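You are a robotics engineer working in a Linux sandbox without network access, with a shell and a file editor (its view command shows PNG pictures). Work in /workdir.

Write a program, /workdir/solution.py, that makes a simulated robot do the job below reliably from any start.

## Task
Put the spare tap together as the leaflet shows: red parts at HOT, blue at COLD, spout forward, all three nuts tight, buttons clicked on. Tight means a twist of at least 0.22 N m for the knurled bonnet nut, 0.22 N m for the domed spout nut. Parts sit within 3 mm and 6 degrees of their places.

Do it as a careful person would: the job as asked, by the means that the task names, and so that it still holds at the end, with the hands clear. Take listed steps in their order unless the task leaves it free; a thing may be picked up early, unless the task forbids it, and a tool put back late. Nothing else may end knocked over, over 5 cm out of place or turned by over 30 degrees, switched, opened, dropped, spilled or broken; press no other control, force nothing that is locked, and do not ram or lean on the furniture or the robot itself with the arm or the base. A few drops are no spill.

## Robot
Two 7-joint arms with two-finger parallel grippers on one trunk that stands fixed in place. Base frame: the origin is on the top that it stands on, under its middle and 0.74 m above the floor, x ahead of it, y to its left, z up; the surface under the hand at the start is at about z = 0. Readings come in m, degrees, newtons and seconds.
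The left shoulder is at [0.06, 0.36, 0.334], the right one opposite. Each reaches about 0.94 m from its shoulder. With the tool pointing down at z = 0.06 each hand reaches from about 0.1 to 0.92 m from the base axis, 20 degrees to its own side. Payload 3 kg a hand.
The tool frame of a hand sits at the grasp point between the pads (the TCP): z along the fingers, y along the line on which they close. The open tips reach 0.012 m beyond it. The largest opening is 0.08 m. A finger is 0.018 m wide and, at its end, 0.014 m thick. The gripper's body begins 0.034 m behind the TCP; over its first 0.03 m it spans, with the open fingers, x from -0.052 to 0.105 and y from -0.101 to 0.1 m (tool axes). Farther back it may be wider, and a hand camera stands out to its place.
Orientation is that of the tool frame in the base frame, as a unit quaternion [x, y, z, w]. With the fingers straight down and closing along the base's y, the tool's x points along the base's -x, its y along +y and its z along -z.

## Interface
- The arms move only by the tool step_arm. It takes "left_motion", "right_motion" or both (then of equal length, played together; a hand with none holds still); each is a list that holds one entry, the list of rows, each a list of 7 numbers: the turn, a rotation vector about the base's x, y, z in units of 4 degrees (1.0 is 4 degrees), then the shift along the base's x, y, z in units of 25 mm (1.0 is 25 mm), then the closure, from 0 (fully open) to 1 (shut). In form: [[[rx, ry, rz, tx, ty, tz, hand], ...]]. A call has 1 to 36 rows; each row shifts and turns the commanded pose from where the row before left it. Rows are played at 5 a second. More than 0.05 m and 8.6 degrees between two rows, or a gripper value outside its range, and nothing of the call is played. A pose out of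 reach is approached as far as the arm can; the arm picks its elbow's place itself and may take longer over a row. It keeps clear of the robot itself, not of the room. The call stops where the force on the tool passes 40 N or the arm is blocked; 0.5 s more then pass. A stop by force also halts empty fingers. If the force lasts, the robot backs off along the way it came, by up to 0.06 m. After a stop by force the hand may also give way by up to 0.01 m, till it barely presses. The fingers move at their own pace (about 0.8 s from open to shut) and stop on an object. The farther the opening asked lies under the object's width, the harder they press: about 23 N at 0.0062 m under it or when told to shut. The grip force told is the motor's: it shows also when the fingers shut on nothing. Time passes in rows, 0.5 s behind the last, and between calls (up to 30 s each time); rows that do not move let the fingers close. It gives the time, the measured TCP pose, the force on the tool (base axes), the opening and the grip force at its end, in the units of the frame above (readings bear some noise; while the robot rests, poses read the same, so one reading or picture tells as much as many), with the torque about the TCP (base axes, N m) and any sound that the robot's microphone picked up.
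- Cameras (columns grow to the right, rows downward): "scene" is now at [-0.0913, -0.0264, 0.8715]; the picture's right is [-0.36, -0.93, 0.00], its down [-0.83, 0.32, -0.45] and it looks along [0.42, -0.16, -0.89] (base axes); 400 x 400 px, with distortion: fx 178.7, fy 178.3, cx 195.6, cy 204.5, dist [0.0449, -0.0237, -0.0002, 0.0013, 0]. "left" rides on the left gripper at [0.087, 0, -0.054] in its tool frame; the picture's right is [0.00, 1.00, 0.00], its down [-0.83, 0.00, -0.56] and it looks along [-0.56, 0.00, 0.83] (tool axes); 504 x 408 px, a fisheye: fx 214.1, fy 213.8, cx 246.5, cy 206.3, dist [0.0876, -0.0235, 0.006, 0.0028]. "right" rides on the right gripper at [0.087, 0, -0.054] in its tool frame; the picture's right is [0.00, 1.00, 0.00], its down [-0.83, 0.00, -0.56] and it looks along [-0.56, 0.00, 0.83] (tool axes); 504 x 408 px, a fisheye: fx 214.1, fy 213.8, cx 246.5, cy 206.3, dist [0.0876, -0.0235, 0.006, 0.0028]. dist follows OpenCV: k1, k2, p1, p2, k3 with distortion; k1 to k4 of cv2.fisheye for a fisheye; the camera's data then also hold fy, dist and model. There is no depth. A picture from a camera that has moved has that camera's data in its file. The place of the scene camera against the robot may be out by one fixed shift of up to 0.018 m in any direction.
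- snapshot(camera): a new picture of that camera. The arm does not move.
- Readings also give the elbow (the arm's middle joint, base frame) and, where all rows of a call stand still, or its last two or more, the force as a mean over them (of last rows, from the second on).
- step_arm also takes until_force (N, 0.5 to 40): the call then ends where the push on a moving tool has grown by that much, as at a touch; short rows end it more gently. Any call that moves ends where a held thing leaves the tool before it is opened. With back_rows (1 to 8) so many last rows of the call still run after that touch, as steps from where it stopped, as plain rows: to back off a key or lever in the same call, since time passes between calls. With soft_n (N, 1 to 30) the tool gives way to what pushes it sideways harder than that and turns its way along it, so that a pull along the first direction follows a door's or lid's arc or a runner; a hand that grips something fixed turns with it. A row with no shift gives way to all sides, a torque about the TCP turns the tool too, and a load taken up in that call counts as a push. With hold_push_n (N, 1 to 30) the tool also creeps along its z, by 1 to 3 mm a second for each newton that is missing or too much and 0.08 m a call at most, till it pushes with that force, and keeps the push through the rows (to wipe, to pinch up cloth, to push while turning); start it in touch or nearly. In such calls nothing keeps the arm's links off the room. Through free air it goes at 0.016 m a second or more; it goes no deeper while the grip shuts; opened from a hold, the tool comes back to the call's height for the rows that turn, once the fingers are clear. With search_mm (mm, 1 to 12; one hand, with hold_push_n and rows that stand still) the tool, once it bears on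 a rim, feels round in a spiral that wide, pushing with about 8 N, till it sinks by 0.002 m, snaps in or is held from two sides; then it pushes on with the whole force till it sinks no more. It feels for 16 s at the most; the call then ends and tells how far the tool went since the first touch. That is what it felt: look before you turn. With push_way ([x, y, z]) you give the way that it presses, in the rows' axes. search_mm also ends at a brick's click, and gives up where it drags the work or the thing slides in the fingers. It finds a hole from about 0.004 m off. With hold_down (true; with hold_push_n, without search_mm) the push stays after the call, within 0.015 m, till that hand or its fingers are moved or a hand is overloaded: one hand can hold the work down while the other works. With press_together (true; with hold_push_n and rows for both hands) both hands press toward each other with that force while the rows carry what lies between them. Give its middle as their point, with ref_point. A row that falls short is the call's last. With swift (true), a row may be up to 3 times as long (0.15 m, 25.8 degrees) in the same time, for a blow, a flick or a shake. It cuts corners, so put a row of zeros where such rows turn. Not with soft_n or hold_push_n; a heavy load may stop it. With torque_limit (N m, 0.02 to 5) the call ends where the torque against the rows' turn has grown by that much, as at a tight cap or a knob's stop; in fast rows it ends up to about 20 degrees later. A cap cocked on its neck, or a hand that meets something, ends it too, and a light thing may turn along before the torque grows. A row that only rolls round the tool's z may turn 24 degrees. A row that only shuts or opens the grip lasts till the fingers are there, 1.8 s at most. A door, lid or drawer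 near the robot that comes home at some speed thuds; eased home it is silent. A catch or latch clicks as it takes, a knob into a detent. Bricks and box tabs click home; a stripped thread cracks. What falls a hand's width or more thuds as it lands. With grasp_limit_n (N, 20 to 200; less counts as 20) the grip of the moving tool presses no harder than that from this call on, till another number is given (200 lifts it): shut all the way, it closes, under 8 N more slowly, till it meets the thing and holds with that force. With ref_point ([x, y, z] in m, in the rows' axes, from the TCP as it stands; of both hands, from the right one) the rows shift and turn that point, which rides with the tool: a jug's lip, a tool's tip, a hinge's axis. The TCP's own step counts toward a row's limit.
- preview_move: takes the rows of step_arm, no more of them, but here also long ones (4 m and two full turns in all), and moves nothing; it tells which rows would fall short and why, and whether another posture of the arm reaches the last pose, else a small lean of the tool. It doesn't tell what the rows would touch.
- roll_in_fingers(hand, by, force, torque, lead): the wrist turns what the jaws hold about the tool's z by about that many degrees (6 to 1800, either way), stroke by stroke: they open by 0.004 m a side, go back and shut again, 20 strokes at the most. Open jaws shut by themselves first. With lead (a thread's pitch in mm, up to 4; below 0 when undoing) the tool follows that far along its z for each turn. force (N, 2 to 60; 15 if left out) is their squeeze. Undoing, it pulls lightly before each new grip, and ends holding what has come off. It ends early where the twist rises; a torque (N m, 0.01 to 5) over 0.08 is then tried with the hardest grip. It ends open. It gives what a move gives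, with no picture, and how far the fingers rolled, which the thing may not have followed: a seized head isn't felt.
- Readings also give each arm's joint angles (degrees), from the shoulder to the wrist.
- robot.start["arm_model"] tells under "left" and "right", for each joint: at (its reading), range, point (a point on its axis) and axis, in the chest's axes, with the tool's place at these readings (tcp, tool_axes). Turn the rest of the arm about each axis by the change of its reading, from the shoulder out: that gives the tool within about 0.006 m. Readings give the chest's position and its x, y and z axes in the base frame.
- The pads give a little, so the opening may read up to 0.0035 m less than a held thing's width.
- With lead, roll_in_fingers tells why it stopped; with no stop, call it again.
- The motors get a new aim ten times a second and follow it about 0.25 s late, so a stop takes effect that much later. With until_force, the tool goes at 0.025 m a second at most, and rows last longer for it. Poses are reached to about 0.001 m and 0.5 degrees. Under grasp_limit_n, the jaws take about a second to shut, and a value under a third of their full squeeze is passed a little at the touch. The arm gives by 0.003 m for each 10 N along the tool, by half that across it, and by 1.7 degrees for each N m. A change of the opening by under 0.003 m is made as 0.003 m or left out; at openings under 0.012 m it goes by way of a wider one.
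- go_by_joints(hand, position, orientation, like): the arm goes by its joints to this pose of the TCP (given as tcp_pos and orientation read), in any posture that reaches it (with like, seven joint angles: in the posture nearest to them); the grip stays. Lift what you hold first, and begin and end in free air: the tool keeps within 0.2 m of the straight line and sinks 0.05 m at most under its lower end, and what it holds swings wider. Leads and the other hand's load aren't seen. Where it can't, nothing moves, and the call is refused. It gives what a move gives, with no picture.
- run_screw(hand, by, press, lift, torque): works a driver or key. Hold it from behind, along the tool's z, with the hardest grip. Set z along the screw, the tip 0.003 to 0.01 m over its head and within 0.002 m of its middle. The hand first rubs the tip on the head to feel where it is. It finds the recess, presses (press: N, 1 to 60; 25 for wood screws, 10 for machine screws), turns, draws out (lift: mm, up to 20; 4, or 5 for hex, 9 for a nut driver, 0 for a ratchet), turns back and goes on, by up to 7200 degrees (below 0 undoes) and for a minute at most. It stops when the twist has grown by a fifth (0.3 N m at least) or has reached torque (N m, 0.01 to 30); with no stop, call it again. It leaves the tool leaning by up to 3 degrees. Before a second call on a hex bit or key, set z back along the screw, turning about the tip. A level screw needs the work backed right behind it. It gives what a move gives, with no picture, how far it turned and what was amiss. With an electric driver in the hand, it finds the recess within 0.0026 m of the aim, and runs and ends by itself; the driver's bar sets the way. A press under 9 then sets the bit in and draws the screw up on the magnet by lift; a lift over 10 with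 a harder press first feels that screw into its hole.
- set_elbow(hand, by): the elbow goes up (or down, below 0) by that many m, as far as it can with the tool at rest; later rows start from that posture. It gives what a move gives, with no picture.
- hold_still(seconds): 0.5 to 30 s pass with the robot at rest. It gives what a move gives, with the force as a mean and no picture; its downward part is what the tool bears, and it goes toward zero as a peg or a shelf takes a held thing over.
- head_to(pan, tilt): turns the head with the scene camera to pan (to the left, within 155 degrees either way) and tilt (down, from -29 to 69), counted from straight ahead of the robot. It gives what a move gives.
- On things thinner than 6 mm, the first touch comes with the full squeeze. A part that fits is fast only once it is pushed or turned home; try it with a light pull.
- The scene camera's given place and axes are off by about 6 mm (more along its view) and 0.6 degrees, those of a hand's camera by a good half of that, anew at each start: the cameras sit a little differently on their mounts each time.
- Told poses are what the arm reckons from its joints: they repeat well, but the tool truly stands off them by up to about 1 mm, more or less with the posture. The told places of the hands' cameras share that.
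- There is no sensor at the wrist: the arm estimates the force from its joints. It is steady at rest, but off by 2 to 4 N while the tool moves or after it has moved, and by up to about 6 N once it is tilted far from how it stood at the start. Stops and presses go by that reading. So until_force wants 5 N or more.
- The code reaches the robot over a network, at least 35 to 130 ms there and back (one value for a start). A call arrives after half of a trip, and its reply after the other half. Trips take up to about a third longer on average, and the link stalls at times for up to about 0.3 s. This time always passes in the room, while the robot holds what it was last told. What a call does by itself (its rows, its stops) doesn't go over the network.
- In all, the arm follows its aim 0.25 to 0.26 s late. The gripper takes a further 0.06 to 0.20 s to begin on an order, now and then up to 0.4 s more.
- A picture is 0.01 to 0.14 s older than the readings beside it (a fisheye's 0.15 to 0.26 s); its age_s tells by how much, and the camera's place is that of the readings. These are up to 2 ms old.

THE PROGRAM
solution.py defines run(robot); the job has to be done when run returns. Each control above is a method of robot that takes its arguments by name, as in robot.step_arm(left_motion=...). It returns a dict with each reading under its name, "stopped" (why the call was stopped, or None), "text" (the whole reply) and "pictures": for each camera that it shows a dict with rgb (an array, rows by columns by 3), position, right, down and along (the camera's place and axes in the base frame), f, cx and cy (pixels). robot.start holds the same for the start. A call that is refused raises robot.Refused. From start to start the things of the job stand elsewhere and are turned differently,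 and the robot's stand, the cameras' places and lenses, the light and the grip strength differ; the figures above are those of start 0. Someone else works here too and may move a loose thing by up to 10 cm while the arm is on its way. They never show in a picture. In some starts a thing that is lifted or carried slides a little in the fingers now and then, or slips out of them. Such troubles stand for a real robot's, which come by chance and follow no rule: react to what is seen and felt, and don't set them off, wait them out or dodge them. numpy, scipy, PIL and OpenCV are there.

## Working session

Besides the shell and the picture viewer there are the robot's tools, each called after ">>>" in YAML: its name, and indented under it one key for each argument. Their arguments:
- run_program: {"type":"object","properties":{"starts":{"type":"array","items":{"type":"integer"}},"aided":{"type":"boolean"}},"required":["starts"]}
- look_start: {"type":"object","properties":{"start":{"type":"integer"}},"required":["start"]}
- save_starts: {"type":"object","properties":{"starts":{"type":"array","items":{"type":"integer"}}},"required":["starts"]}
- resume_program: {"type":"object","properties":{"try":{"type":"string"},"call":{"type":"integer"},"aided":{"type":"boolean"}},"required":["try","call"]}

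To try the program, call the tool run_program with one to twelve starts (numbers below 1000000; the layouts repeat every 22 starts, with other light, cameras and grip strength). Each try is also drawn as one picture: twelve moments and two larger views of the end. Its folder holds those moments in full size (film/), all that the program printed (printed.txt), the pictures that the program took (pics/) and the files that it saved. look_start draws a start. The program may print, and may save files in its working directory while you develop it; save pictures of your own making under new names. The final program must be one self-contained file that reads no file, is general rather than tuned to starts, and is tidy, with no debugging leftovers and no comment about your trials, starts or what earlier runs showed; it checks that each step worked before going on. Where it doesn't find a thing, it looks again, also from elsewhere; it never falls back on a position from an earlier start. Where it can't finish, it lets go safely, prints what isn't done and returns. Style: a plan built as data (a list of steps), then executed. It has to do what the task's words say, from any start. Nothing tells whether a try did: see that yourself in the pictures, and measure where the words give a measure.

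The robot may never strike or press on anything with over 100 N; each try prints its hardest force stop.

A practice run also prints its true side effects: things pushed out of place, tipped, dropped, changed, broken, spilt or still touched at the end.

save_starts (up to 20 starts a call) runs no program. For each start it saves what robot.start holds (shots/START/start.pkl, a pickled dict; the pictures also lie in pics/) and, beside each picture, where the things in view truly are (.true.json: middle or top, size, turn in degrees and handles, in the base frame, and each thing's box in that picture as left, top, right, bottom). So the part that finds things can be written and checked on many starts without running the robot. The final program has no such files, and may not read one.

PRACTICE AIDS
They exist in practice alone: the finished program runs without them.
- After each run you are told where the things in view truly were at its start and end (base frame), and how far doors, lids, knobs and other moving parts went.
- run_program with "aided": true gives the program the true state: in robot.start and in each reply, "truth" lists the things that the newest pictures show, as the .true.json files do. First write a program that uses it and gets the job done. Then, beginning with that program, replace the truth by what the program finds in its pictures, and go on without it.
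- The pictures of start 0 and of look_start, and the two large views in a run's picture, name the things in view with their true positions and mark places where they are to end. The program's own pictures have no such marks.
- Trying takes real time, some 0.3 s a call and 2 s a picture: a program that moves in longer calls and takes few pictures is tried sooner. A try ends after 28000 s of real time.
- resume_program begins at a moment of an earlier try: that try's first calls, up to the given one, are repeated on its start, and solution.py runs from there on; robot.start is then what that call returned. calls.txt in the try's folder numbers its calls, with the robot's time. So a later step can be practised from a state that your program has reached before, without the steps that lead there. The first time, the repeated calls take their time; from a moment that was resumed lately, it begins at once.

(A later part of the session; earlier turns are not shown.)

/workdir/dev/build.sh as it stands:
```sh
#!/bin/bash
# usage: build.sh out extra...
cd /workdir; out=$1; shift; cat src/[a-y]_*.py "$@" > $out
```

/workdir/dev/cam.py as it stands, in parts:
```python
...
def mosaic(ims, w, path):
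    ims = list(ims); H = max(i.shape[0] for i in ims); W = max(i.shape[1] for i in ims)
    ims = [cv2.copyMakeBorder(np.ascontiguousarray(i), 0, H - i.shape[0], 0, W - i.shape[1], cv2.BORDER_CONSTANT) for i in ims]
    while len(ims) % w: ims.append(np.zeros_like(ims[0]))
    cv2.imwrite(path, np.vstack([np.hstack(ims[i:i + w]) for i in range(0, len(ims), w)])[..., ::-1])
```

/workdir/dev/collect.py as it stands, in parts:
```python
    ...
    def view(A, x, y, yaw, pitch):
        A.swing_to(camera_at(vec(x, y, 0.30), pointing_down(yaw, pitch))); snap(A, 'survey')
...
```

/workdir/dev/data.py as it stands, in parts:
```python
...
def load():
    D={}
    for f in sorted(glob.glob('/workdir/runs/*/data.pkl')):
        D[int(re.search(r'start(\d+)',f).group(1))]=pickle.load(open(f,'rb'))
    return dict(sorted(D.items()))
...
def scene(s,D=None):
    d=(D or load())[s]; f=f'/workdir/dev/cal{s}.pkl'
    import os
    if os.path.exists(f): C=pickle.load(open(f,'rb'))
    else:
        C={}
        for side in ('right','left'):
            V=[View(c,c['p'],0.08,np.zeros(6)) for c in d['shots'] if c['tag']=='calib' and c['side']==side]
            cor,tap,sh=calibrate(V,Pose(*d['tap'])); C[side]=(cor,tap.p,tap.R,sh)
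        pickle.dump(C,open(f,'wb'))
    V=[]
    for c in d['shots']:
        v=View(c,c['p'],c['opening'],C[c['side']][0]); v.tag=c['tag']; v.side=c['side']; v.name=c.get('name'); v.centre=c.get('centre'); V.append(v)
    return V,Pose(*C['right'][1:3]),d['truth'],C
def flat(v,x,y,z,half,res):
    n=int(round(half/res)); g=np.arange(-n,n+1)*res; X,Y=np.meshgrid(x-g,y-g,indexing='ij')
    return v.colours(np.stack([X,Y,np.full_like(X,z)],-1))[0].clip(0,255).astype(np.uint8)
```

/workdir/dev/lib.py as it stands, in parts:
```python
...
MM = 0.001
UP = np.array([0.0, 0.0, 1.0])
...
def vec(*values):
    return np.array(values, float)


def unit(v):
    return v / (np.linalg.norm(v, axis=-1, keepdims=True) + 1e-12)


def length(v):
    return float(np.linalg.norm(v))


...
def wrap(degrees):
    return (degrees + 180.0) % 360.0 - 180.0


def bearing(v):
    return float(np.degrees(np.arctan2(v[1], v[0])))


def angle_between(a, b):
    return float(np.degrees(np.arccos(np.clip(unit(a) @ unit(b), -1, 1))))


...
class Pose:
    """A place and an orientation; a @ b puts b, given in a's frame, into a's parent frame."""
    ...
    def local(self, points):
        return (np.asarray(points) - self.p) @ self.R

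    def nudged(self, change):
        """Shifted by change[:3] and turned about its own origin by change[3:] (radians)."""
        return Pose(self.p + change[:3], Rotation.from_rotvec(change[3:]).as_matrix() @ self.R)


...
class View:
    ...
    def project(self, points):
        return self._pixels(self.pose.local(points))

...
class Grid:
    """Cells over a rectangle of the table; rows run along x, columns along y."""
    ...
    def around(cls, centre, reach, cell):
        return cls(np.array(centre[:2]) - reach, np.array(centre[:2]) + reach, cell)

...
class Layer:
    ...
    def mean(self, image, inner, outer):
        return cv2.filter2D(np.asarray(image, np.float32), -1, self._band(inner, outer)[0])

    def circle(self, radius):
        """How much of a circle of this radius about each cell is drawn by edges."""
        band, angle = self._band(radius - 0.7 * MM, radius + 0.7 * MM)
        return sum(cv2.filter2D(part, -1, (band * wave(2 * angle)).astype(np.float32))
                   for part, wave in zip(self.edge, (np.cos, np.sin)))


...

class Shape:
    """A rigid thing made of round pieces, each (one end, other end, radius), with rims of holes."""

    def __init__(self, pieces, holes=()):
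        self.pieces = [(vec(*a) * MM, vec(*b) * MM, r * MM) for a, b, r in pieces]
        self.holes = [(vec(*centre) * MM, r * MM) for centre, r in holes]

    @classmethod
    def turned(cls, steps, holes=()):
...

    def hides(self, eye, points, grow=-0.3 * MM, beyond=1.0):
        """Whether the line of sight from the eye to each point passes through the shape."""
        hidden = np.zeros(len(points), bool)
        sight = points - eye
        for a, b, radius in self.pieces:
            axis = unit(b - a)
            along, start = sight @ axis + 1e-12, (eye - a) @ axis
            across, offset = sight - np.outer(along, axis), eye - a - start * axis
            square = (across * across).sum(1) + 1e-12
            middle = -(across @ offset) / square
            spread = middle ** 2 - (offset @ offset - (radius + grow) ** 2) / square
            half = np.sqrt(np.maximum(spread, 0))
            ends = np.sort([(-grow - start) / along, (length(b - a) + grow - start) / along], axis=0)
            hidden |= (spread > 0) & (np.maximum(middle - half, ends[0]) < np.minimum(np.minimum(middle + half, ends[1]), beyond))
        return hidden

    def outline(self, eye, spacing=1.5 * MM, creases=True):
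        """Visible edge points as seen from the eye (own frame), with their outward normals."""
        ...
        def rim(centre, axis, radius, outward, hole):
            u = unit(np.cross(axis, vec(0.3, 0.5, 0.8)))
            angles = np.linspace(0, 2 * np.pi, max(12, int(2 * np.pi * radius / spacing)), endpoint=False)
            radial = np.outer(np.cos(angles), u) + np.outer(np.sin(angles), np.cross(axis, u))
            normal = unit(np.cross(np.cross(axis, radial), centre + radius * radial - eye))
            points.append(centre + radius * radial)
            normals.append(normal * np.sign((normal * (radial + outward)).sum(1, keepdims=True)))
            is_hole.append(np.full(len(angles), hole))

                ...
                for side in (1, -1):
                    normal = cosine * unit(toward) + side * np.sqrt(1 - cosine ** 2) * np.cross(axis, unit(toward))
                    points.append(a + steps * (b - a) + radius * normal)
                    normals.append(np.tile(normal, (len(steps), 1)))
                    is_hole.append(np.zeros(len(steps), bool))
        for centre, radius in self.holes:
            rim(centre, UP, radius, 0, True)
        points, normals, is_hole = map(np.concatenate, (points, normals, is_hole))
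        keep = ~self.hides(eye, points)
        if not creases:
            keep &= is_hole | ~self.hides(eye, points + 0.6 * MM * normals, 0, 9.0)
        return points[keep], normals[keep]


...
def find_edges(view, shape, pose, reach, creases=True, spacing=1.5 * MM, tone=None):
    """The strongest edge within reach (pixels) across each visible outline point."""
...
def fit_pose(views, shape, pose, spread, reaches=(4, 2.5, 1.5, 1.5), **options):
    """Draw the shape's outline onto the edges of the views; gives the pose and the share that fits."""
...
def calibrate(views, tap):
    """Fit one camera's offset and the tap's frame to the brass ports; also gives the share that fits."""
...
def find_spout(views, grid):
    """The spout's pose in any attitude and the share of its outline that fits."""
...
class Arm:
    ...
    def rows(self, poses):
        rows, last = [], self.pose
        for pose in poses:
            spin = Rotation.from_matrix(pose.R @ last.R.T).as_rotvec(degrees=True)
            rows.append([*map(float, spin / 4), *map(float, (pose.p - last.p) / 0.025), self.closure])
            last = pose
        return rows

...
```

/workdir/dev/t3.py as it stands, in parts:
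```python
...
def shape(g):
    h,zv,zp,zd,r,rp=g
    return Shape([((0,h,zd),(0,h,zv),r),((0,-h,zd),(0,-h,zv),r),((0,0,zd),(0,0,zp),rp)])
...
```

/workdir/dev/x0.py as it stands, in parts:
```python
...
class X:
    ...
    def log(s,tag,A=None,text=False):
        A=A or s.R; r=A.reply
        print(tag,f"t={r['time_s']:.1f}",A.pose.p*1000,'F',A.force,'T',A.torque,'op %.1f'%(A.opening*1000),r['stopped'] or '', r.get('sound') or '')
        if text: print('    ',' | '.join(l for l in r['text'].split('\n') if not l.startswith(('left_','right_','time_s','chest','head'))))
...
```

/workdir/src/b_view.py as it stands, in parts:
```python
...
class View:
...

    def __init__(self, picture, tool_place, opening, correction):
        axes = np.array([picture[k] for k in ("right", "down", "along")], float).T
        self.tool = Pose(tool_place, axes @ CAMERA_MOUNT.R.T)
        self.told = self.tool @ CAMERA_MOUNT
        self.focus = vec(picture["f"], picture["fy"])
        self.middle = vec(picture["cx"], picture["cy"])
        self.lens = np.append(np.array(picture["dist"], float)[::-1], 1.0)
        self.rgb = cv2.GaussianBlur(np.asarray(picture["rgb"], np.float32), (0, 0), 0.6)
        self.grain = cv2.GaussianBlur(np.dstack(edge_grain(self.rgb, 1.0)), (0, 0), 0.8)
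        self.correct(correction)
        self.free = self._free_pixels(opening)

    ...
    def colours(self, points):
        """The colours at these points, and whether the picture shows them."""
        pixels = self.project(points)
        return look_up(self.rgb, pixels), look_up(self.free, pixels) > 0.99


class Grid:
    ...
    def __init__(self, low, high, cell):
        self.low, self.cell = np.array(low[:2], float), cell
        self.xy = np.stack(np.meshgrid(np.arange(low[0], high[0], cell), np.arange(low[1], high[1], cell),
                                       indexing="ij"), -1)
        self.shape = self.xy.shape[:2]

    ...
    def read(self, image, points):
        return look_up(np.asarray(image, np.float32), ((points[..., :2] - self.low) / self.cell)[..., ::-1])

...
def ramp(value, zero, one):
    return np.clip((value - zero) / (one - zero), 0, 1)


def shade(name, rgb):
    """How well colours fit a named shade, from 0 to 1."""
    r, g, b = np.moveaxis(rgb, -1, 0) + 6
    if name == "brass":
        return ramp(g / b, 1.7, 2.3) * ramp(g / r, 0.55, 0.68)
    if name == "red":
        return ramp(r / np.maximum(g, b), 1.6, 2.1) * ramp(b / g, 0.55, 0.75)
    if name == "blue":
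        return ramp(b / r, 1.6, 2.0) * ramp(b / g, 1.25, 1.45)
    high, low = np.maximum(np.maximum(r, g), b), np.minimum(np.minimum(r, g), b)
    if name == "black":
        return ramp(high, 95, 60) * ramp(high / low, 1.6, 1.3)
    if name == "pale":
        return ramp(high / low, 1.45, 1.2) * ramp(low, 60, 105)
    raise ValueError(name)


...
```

View /workdir/pics/a.png

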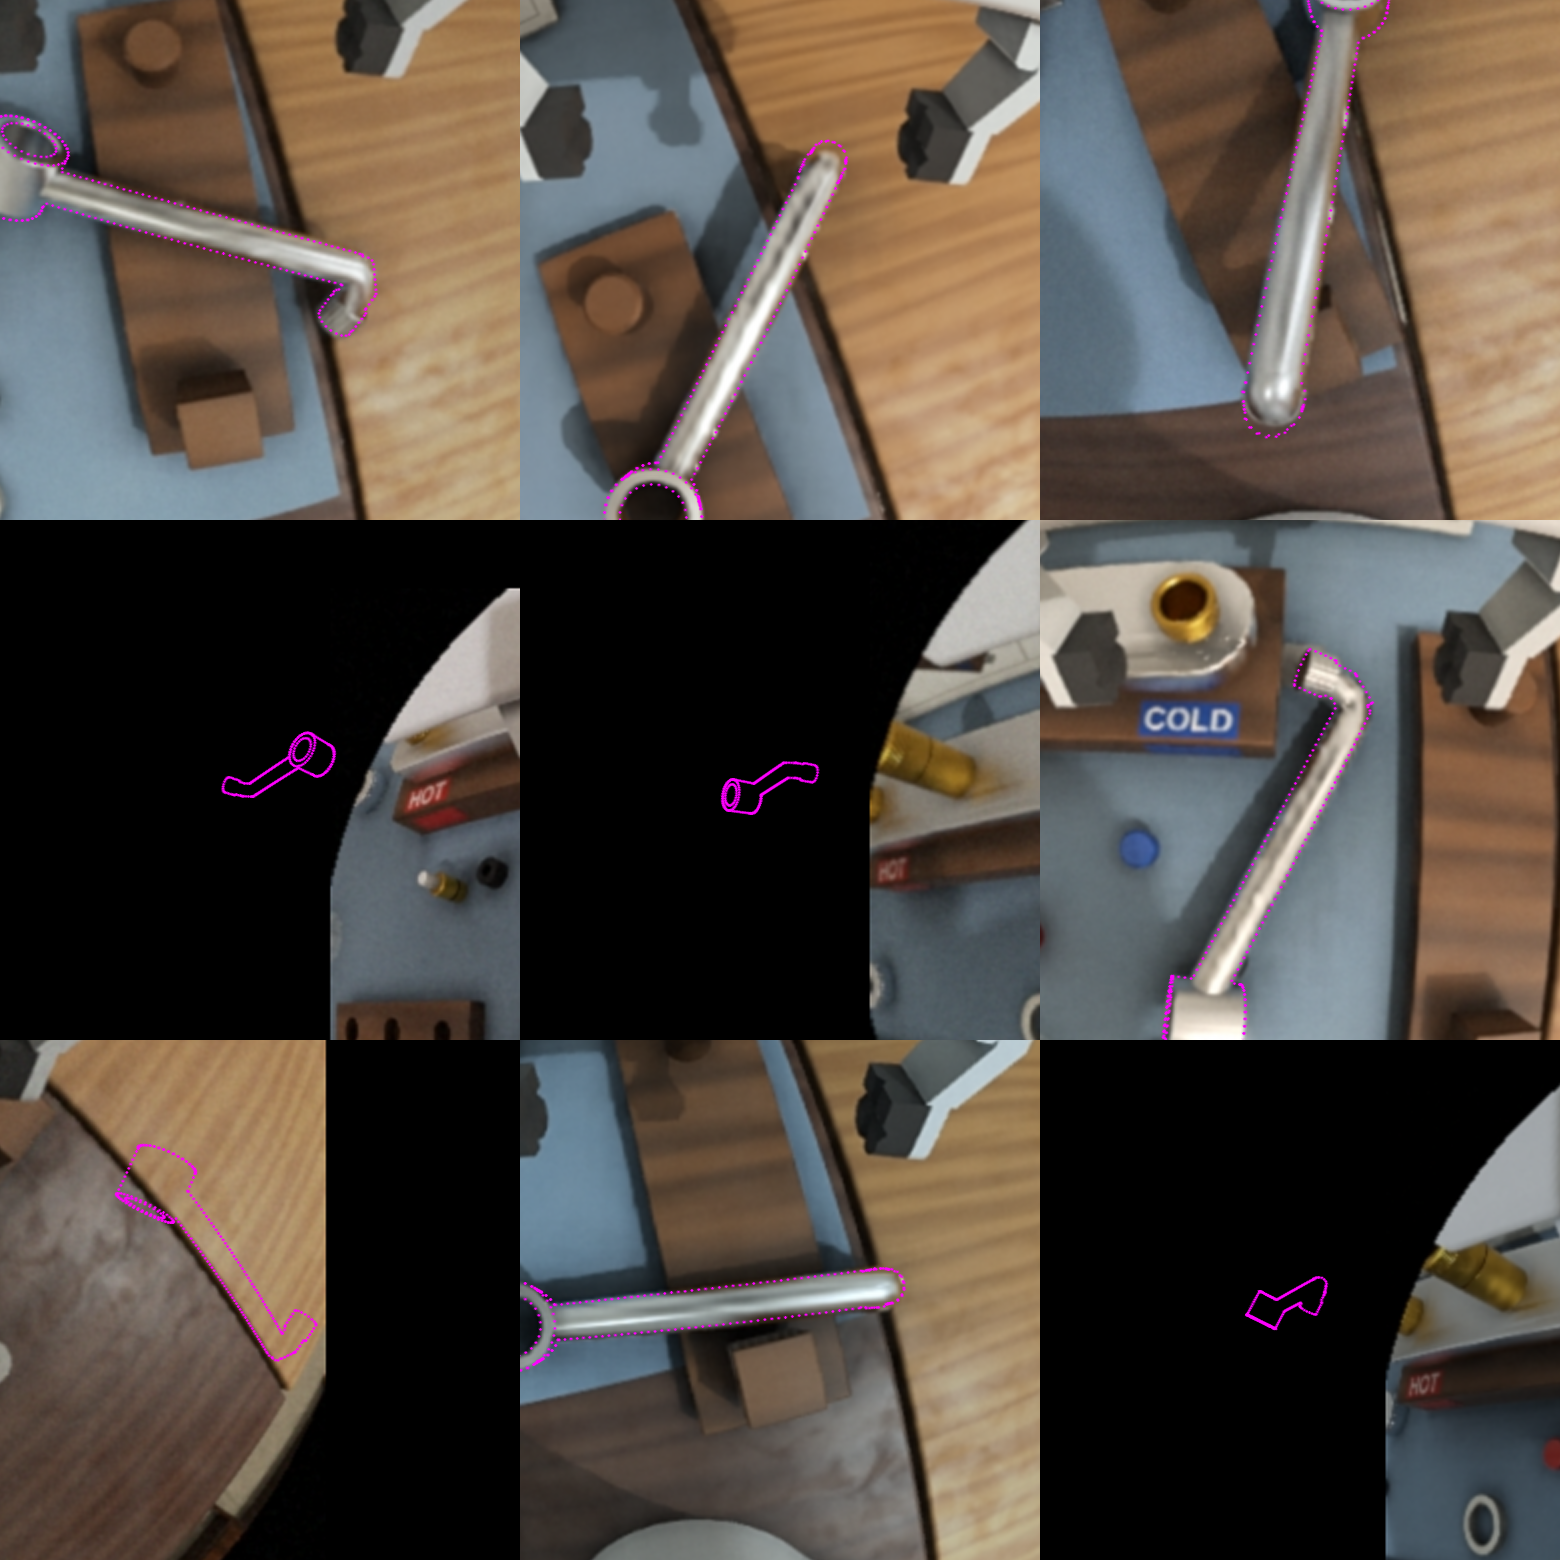

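```bash
cd /workdir && cat > dev/t8.py <<'E'
from data import *
import lib
D=load(); out={}
SC={s:scene(s,D) for s in D}
for s in D:
    V,tap,T,C=SC[s]; t=[t for t in T if t['name']=='swivel spout'][0]
    W=[v for v in V if v.tag=='spout']
    P,sh=find_spout(W,Grid.around(t['centre'],0.1,2*MM)); out[s]=P; print(s,sh,(P@vec(0.08,0,0.036)-t['centre'])*1000)
pickle.dump({s:(P.p,P.R) for s,P in out.items()},open('dev/spouts.pkl','wb'))
E
python dev/t8.py; cat > dev/t9.py <<'E'
from data import *
D=load(); SC={s:scene(s,D) for s in D}
PS={s:Pose(*p) for s,p in pickle.load(open('dev/spouts.pkl','rb')).items()}
def mk(g):
    h,r,rb,z0,x1,z1,rt,x2,z2,x3,z3,x4,z4,rn=g
    return Shape([((0,0,0),(0,0,h),r),((16,0,z0),(x1,0,z1),rt),((x1,0,z1),(x2,0,z2),rt),((x2,0,z2),(x3,0,z3),rt),((x3,0,z3),(x4,0,z4),rn)],[((0,0,z),q) for z in (0,h) for q in (rb,r)])
g=np.array([32,19,13,16,157,62,8,165,58,168,46,170,33,9.5])
for it,reach in enumerate((3,3,2,2,1.5,1.5,1.5)):
    S=mk(g); rows=[];res=[];ws=[]; tot=[]
    for i,s in enumerate(PS):
        W=[v for v in SC[s][0] if v.tag=='spout' or (v.tag=='close' and length(v.pose.p[:2]-(PS[s]@vec(.08,0,.03))[:2])<0.12)]
        PS[s],sh=fit_pose(W,S,PS[s],[.005]*3+[.15]*3,(reach,),creases=False); tot.append(sh)
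        for v in W:
            e=find_edges(v,S,PS[s],reach,creases=False); P=e.points
            if len(P)<5: continue
            d=[];tt=[];rad=[]
            for a,b,r in S.pieces:
                t=(P-a)@(b-a)/length(b-a)**2; q=P-a-np.outer(t,b-a); d.append(abs(np.linalg.norm(q,axis=1)-r)+np.maximum(abs(t-.5)-.5,0)*length(b-a)); tt.append(t); rad.append(unit(q))
            bore=abs(np.hypot(P[:,0],P[:,1])-g[2]*MM)<1e-5
            k=np.where(bore,0,np.argmin(d,0)); n=np.arange(len(P)); t=np.array(tt)[k,n]; rad=np.array(rad)[k,n]
            def pts(g):
                S=mk(g); A=np.array([p[0] for p in S.pieces])[k]; B=np.array([p[1] for p in S.pieces])[k]; r=np.where(bore,g[2]*MM,np.array([p[2] for p in S.pieces])[k])
                return A+t[:,None]*(B-A)+r[:,None]*rad
            def m(g,x): return ((v.project(PS[s].nudged(x)@pts(g))-e.found)*e.normals).sum(1)
            m0=m(g,np.zeros(6)); J=np.zeros((len(P),len(g)+6*len(PS)))
            for j in range(len(g)): J[:,j]=(m(g+0.01*np.eye(len(g))[j],np.zeros(6))-m0)/0.01
            for j in range(6): J[:,len(g)+6*i+j]=(m(g,1e-5*np.eye(6)[j])-m0)/1e-5*(0.001 if j<3 else 0.02)
            rows.append(J);res.append(m0);ws.append(e.weights)
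    J=np.vstack(rows);m0=np.concatenate(res);w=np.concatenate(ws); x=np.zeros(J.shape[1])
    for _ in range(8):
        tr=w/(1+((m0+J@x)/0.6)**2); x=-np.linalg.solve(J.T@(J*tr[:,None])+2*np.eye(len(x)),J.T@(tr*m0))
    g=g+x[:len(g)]
    for i,s in enumerate(PS): PS[s]=PS[s].nudged(x[len(g)+6*i:][:6]*([.001]*3+[.02]*3))
    print(g.round(1),np.mean(tot))
ims=[]
for s,P in PS.items():
    t=[t for t in SC[s][2] if t['name']=='swivel spout'][0]
    print(s,P.local(t['centre'])*1000,f"yaw {wrap(bearing(P.R[:,0])+90-t['yaw']):.1f} tilt {angle_between(P.R[:,2],UP)-t['tilt']:.1f}")
for s in (1,8,10,11):
    v=[v for v in SC[s][0] if v.tag=='spout'][0]
    for c in ((0,0,0.016),(0.16,0,0.05)):
        S=mk(g); S2=mk(g); 
        cc=v.project(PS[s]@vec(*c)); M=np.array([[6,0,(36-cc[0])*6],[0,6,(36-cc[1])*6]],float)
        im=cv2.warpAffine(v.rgb,M,(432,432),flags=cv2.INTER_CUBIC).clip(0,255).astype(np.uint8)
        for u,w in (v.project(PS[s]@S.outline(PS[s].local(v.pose.p),2.5*MM,False)[0])-cc+36)*6: cv2.circle(im,(int(u*16),int(w*16)),16,(255,0,255),-1,cv2.LINE_AA,4)
        ims.append(im)
cam.mosaic(ims,4,'pics/a.png'); pickle.dump({s:(P.p,P.R) for s,P in PS.items()},open('dev/spouts.pkl','wb'))
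E
python dev/t9.py
```

```text
1 0.2737644910812378 [-0.17  1.46 -2.38]
3 0.22929607331752777 [-0.24  1.48  1.39]
4 0.23170901834964752 [ 0.37 -0.78 -0.82]
7 0.2161240130662918 [ 0.7  -0.48  3.04]
8 0.2192419469356537 [ 2.44 -2.1   0.82]
10 0.28201350569725037 [ 76.08 125.23  31.18]
11 0.3447316884994507 [-1.46  1.03 -0.04]
13 0.2466035932302475 [ 0.61  1.76 -2.92]
17 0.21511335670948029 [-1.57 -3.77  4.57]
[ 30.4  18.7  13.3  15.3 156.3  61.1   7.9 164.2  56.9 167.2  45.5 169.3  32.2   9.4] 0.28662075764603084
[ 29.6  18.7  13.4  15.  155.9  60.6   7.9 163.4  56.2 166.7  45.  168.7  31.7   9.5] 0.338532461060418
[ 29.4  18.7  13.4  14.9 155.7  60.3   8.  163.1  55.9 166.5  44.9 168.5  31.3   9.5] 0.3412572542826335
[ 29.3  18.7  13.4  14.8 155.7  60.1   8.  163.   55.6 166.4  44.8 168.4  31.1   9.5] 0.34667124847571057
[ 29.3  18.7  13.4  14.8 155.8  60.    8.  163.   55.4 166.4  44.7 168.4  31.    9.5] 0.3233333296245999
[ 29.3  18.7  13.4  14.9 155.8  59.9   8.1 163.   55.3 166.4  44.7 168.4  30.8   9.5] 0.3250427511003282
[ 29.3  18.7  13.4  14.8 155.9  59.7   8.1 163.1  55.1 166.4  44.6 168.4  30.6   9.5] 0.3229088286558787
1 [80.2  -1.09 35.91] yaw -15.2 tilt 3.6
3 [80.77 -0.89 34.39] yaw 1.1 tilt -1.0
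4 [80.82 -0.5  35.54] yaw 1.4 tilt 1.2
7 [80.27  0.11 33.4 ] yaw -0.4 tilt 0.3
8 [80.48  0.62 35.41] yaw -15.7 tilt 4.1
10 [185.9   75.03 108.61] yaw 97.8 tilt 53.4
11 [78.78 -1.27 34.66] yaw -179.9 tilt -0.6
13 [80.08  0.17 37.94] yaw -1.2 tilt 1.1
17 [74.52 -1.64 37.22] yaw 12.0 tilt 123.7
```

View /workdir/pics/a.png

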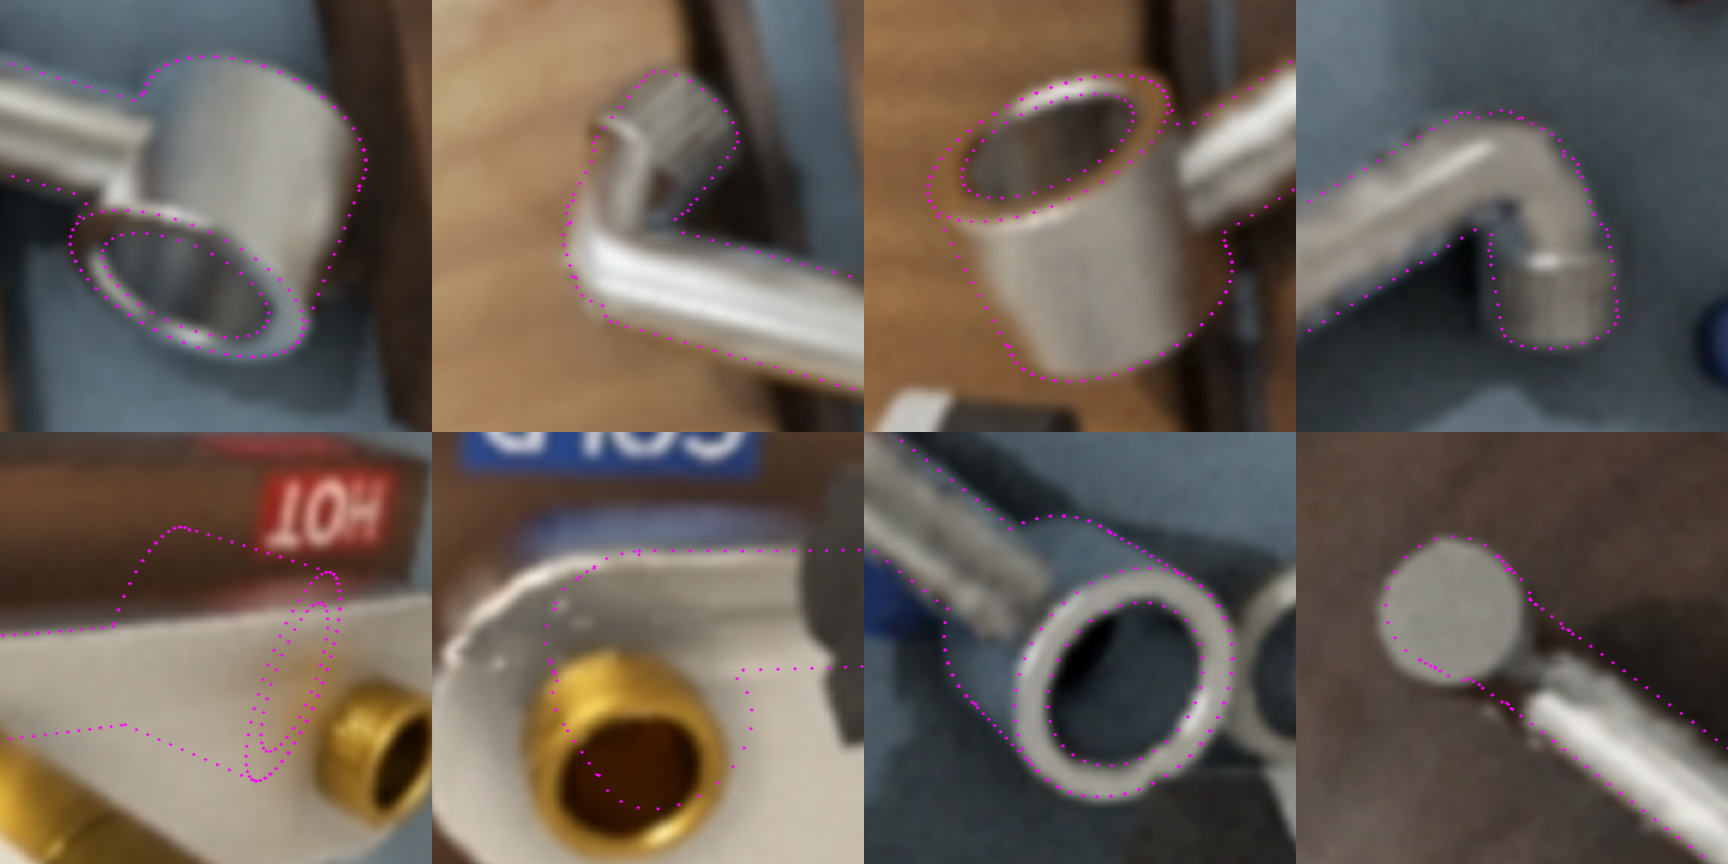

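```bash
cd /workdir && cat > dev/t6.py <<'E'
from data import *
D=load()
for s in D:
    V,tap,T,C=scene(s,D)
    deck=tap@np.array([(x,y,0.05) for x in (-0.015,0,0.015) for y in (-0.07,-0.055,0.055,0.07)])
    mat=tap@np.array([(x,y,0) for x in (-0.08,-0.1,-0.12,-0.15) for y in (-0.1,-0.07,-0.03,0,0.04,0.07,0.1)])
    o=[]
    for side in ('right','left'):
        vs=[v for v in V if v.side==side and v.tag in('survey','calib')]
        def st(P,sel=vs):
            A=np.array([np.median(c[m],0) for v in sel for c,m in [v.colours(P)] if m.mean()>0.6])
            return f"{np.median(A,0).round(0)} br {np.log(A[:,2]/A[:,0]).mean():.2f}±{np.log(A[:,2]/A[:,0]).std():.2f} g {np.log(A[:,1]**2/A[:,0]/A[:,2]).mean()/2:.2f} sd {np.log(A[:,1]).std():.2f}"
        hand=np.array([np.median(v.rgb[385:400,200:300].reshape(-1,3),0) for v in vs])
        print(s,side,'deck',st(deck),'| mat',st(mat),'| hand',np.median(hand,0).round(0),np.log(hand[:,1]).std().round(2))
E
python dev/t6.py
```

```text
1 right deck [165. 162. 151.] br -0.11±0.07 g 0.03 sd 0.13 | mat [ 93. 109. 117.] br 0.23±0.01 g 0.04 sd 0.09 | hand [176. 176. 172.] 0.17
1 left deck [205. 206. 200.] br -0.02±0.02 g 0.01 sd 0.12 | mat [126. 145. 158.] br 0.22±0.01 g 0.03 sd 0.05 | hand [192. 191. 182.] 0.11
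3 right deck [191. 180. 163.] br -0.12±0.06 g 0.02 sd 0.18 | mat [ 97. 110. 122.] br 0.21±0.03 g 0.02 sd 0.10 | hand [195. 191. 181.] 0.2
3 left deck [179. 172. 163.] br -0.09±0.03 g 0.01 sd 0.10 | mat [110. 112. 122.] br 0.17±0.04 g 0.00 sd 0.09 | hand [168. 159. 147.] 0.19
4 right deck [164. 164. 161.] br -0.05±0.04 g 0.01 sd 0.14 | mat [ 89. 106. 119.] br 0.28±0.01 g 0.03 sd 0.07 | hand [121. 117. 108.] 0.35
4 left deck [172. 186. 188.] br 0.07±0.02 g 0.03 sd 0.09 | mat [ 89. 112. 128.] br 0.36±0.01 g 0.05 sd 0.03 | hand [139. 147. 145.] 0.21
7 right deck [179. 169. 160.] br -0.14±0.07 g 0.01 sd 0.12 | mat [ 91. 100. 107.] br 0.17±0.02 g 0.01 sd 0.10 | hand [192. 186. 183.] 0.21
7 left deck [192. 201. 207.] br 0.07±0.02 g 0.01 sd 0.08 | mat [103. 125. 149.] br 0.34±0.02 g 0.03 sd 0.07 | hand [153. 155. 155.] 0.15
8 right deck [142. 136. 127.] br -0.12±0.05 g 0.02 sd 0.15 | mat [72. 83. 89.] br 0.21±0.01 g 0.03 sd 0.08 | hand [167. 163. 154.] 0.22
8 left deck [189. 184. 175.] br -0.09±0.04 g 0.02 sd 0.07 | mat [ 96. 108. 114.] br 0.18±0.01 g 0.03 sd 0.05 | hand [156. 143. 128.] 0.19
10 right deck [190. 178. 163.] br -0.18±0.05 g 0.02 sd 0.10 | mat [ 97. 109. 114.] br 0.15±0.01 g 0.02 sd 0.11 | hand [216. 206. 193.] 0.21
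10 left deck [204. 208. 207.] br 0.01±0.01 g 0.01 sd 0.06 | mat [113. 133. 150.] br 0.28±0.00 g 0.03 sd 0.06 | hand [166. 163. 158.] 0.17
11 right deck [152. 146. 134.] br -0.10±0.03 g 0.02 sd 0.11 | mat [101. 117. 128.] br 0.24±0.01 g 0.04 sd 0.04 | hand [178. 177. 171.] 0.2
11 left deck [180. 175. 167.] br -0.08±0.02 g 0.01 sd 0.11 | mat [119. 135. 151.] br 0.24±0.02 g 0.01 sd 0.03 | hand [164. 157. 149.] 0.2
13 right deck [146. 154. 151.] br 0.01±0.05 g 0.04 sd 0.13 | mat [ 76.  96. 109.] br 0.36±0.01 g 0.05 sd 0.13 | hand [177. 189. 189.] 0.25
13 left deck [166. 159. 153.] br -0.08±0.02 g -0.00 sd 0.10 | mat [100. 111. 123.] br 0.21±0.01 g 0.00 sd 0.06 | hand [137. 126. 118.] 0.18
17 right deck [150. 154. 154.] br 0.00±0.03 g 0.02 sd 0.16 | mat [68. 83. 96.] br 0.33±0.02 g 0.03 sd 0.05 | hand [167. 172. 175.] 0.2
17 left deck [175. 173. 164.] br -0.03±0.02 g 0.02 sd 0.11 | mat [ 90. 107. 115.] br 0.26±0.02 g 0.04 sd 0.05 | hand [149. 148. 140.] 0.2
```

```bash
cd /workdir && python - <<'E'
s=open('src/b_view.py').read()
s=s.replace('''    def __init__(self, picture, tool_place, opening, correction):''','''    def __init__(self, picture, tool_place, opening, correction, gain=1.0):''')
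s=s.replace('''        self.rgb = cv2.GaussianBlur(np.asarray(picture["rgb"], np.float32), (0, 0), 0.6)
''','''        self.rgb = cv2.GaussianBlur(np.asarray(picture["rgb"] * gain, np.float32), (0, 0), 0.6)
''')
a=s.index('    high, low = np.maximum(np.maximum(r, g), b)'); b=s.index('    raise ValueError(name)')
s=s[:a]+'''    tint = np.hypot(np.log(b / r), 2 * np.log(g * g / (b * r)) / 2)
    if name == "black":
        return ramp(g, 75, 50) * ramp(tint, 0.45, 0.25)
    if name == "pale":
        return ramp(tint, 0.24, 0.12) * ramp(g, 70, 110)
'''+s[b:]
s=s.replace("2 * np.log(g * g / (b * r)) / 2","np.log(g * g / (b * r))")
open('src/b_view.py','w').write(s)
s=open('src/b_wfit.py').read()
s=s.replace('''        keep = ~self.hides(eye, points)
''','''        through = is_hole & (len(self.holes) == 2)
        for centre, radius in self.holes:
            crossing = eye + (points - eye) * ((centre[2] - eye[2]) / (points[:, 2:] - eye[2] + 1e-12))
            through &= np.linalg.norm(crossing[:, :2], axis=1) < radius + 0.01 * MM
        keep = through | ~self.hides(eye, points)
''')
s=s.replace('''        self.holes = [(vec(*centre) * MM, r * MM) for centre, r in holes]
''','''        self.holes = [(vec(*centre) * MM, r * MM) for centre, r in holes]
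        self.skin, self.normals, self.owner = self._surface(2.5 * MM)
''')
s=s.replace('''    def hides(self''','''    def _surface(self, spacing):
        """Points on the outer surface, with their normals and the piece that each lies on."""
        points, normals, owner = [], [], []
        for index, (a, b, radius) in enumerate(self.pieces):
            axis = unit(b - a)
            bands = [(a + t * (b - a), radius, None) for t in midpoints(length(b - a), spacing)]
            for end, outward in ((a, -axis), (b, axis)):
                bore = max([r for centre, r in self.holes if length(centre - end) < MM], default=0.0)
                bands += [(end, bore + t * (radius - bore), outward) for t in midpoints(radius - bore, spacing)]
            for centre, r, outward in bands:
                radial = spokes(axis, r, spacing)
                points.append(centre + r * radial)
                normals.append(radial if outward is None else np.tile(outward, (len(radial), 1)))
                owner.append(np.full(len(radial), index))
        points, normals, owner = map(np.concatenate, (points, normals, owner))
        outer = self.distance(points + 0.5 * MM * normals) > 0
        return points[outer], normals[outer], owner[outer]

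    def distance(self, points):
        """Of points from the shape, with its holes filled; below 0 inside."""
        nearest = np.inf
        for a, b, radius in self.pieces:
            axis = unit(b - a)
            along = (points - a) @ axis
            across = np.linalg.norm(points - a - along[..., None] * axis, axis=-1)
            nearest = np.minimum(nearest, np.maximum(across - radius, np.maximum(-along, along - length(b - a))))
        return nearest

    def hides(self''')
s=s.replace('''            u = unit(np.cross(axis, vec(0.3, 0.5, 0.8)))
            angles = np.linspace(0, 2 * np.pi, max(12, int(2 * np.pi * radius / spacing)), endpoint=False)
            radial = np.outer(np.cos(angles), u) + np.outer(np.sin(angles), np.cross(axis, u))
''','''            radial = spokes(axis, radius, spacing)
''').replace("np.full(len(angles), hole)","np.full(len(radial), hole)")
s=s.replace('''class Shape:''','''def spokes(axis, radius, spacing):
    """Unit vectors round an axis, about one spacing apart at this radius."""
    u = unit(np.cross(axis, vec(0.3, 0.5, 0.8)))
    angles = np.linspace(0, 2 * np.pi, max(8, int(2 * np.pi * radius / spacing)), endpoint=False)
    return np.outer(np.cos(angles), u) + np.outer(np.sin(angles), np.cross(axis, u))


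def midpoints(span, spacing):
    count = max(1, round(span / spacing))
    return (np.arange(count) + 0.5) / count


class Shape:''')
open('src/b_wfit.py','w').write(s)
s=open('src/c_tap.py').read()
s+='''
def white_balance(views, tap):
    """Gains that make the tap's chrome deck a light neutral grey."""
    deck = tap @ np.array([(x, y, 0.05) for x in (-0.015, 0, 0.015) for y in (-0.07, -0.055, 0.055, 0.07)])
    colours = np.concatenate([rgb[shown] for view in views for rgb, shown in [view.colours(deck)]])
    return 185 / np.median(colours[colours[:, 1] >= np.median(colours[:, 1])], axis=0)

'''
open('src/c_tap.py','w').write(s)
s=open('dev/data.py').read()
s=s.replace('''if c['tag']=='calib' and c['side']==side]
            cor,tap,sh=calibrate(V,Pose(*d['tap'])); C[side]=(cor,tap.p,tap.R,sh)''','''if c['tag'] in('calib','survey','close') and c['side']==side and (c['tag']=='calib' or length(c['position'][:2]-d['tap'][0][:2])<0.25)]
            cor,tap,sh=calibrate(V,Pose(*d['tap'])); C[side]=(cor,tap.p,tap.R,sh,white_balance(V,tap))''').replace("C[c['side']][0]);","C[c['side']][0],C[c['side']][4]);")
open('dev/data.py','w').write(s)
E
rm dev/cal*.pkl; ./dev/build.sh dev/lib.py; cat > dev/t6.py <<'E'
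from data import *
D=load(); rows=[]
names=['seat','red cart','blue cart','diverter','ring','bonnet','domed','knob','red index','blue index']
for s in D:
    V,tap,T,C=scene(s,D)
    print(s,[ (k,(c[1][:2]*1000).round(1),round(bearing(c[2][:,0]),2),round(c[3],2),c[4]) for k,c in C.items()])
    for n in names:
        vs=[v for v in V if v.tag=='close' and n in v.name]
        rows.append(flat(vs[0],*vs[0].centre,0.035,0.0004) if vs else np.zeros((177,177,3),np.uint8))
cam.mosaic(rows,10,'pics/a.png')
E
python dev/t6.py
```

```text
1 [('right', array([ 439.9, -199.8]), 0.02, 0.34, array([1.03, 1.04, 1.09], dtype=float32)), ('left', array([ 440.1, -199.5]), 0.17, 0.43, array([0.82, 0.81, 0.83], dtype=float32))]
3 [('right', array([ 440. , -200.2]), -0.07, 0.34, array([0.89, 0.91, 0.95], dtype=float32)), ('left', array([ 440.3, -200.7]), 0.0, 0.36, array([0.94, 0.96, 1.  ], dtype=float32))]
4 [('right', array([ 440.4, -149.5]), 0.09, 0.31, array([1.02, 1.01, 1.04], dtype=float32)), ('left', array([ 440. , -150.4]), -0.0, 0.36, array([1.02, 0.96, 0.94], dtype=float32))]
7 [('right', array([ 438.6, -200.7]), -0.09, 0.31, array([0.97, 1.01, 1.05], dtype=float32)), ('left', array([ 438.9, -200.4]), 0.01, 0.43, array([0.93, 0.88, 0.84], dtype=float32))]
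8 [('right', array([ 439.9, -150.3]), -0.08, 0.29, array([1.15, 1.19, 1.27], dtype=float32)), ('left', array([ 440.1, -149.9]), 0.18, 0.36, array([0.91, 0.93, 0.97], dtype=float32))]
10 [('right', array([ 439.6, -200.1]), -0.04, 0.35, array([0.89, 0.94, 1.01], dtype=float32)), ('left', array([ 439.6, -200.4]), -0.56, 0.43, array([0.83, 0.82, 0.82], dtype=float32))]
11 [('right', array([ 439.4, -399.9]), -0.09, 0.3, array([1.12, 1.15, 1.22], dtype=float32)), ('left', array([ 439.4, -400.2]), -0.95, 0.39, array([0.98, 1.  , 1.04], dtype=float32))]
13 [('right', array([ 440. , -199.9]), -0.04, 0.37, array([1.11, 1.05, 1.06], dtype=float32)), ('left', array([ 439.4, -200. ]), -0.04, 0.27, array([1.03, 1.07, 1.1 ], dtype=float32))]
17 [('right', array([ 389.8, -149.6]), 0.0, 0.36, array([1.11, 1.08, 1.08], dtype=float32)), ('left', array([ 389.6, -149. ]), 0.05, 0.35, array([0.93, 0.92, 0.94], dtype=float32))]
```

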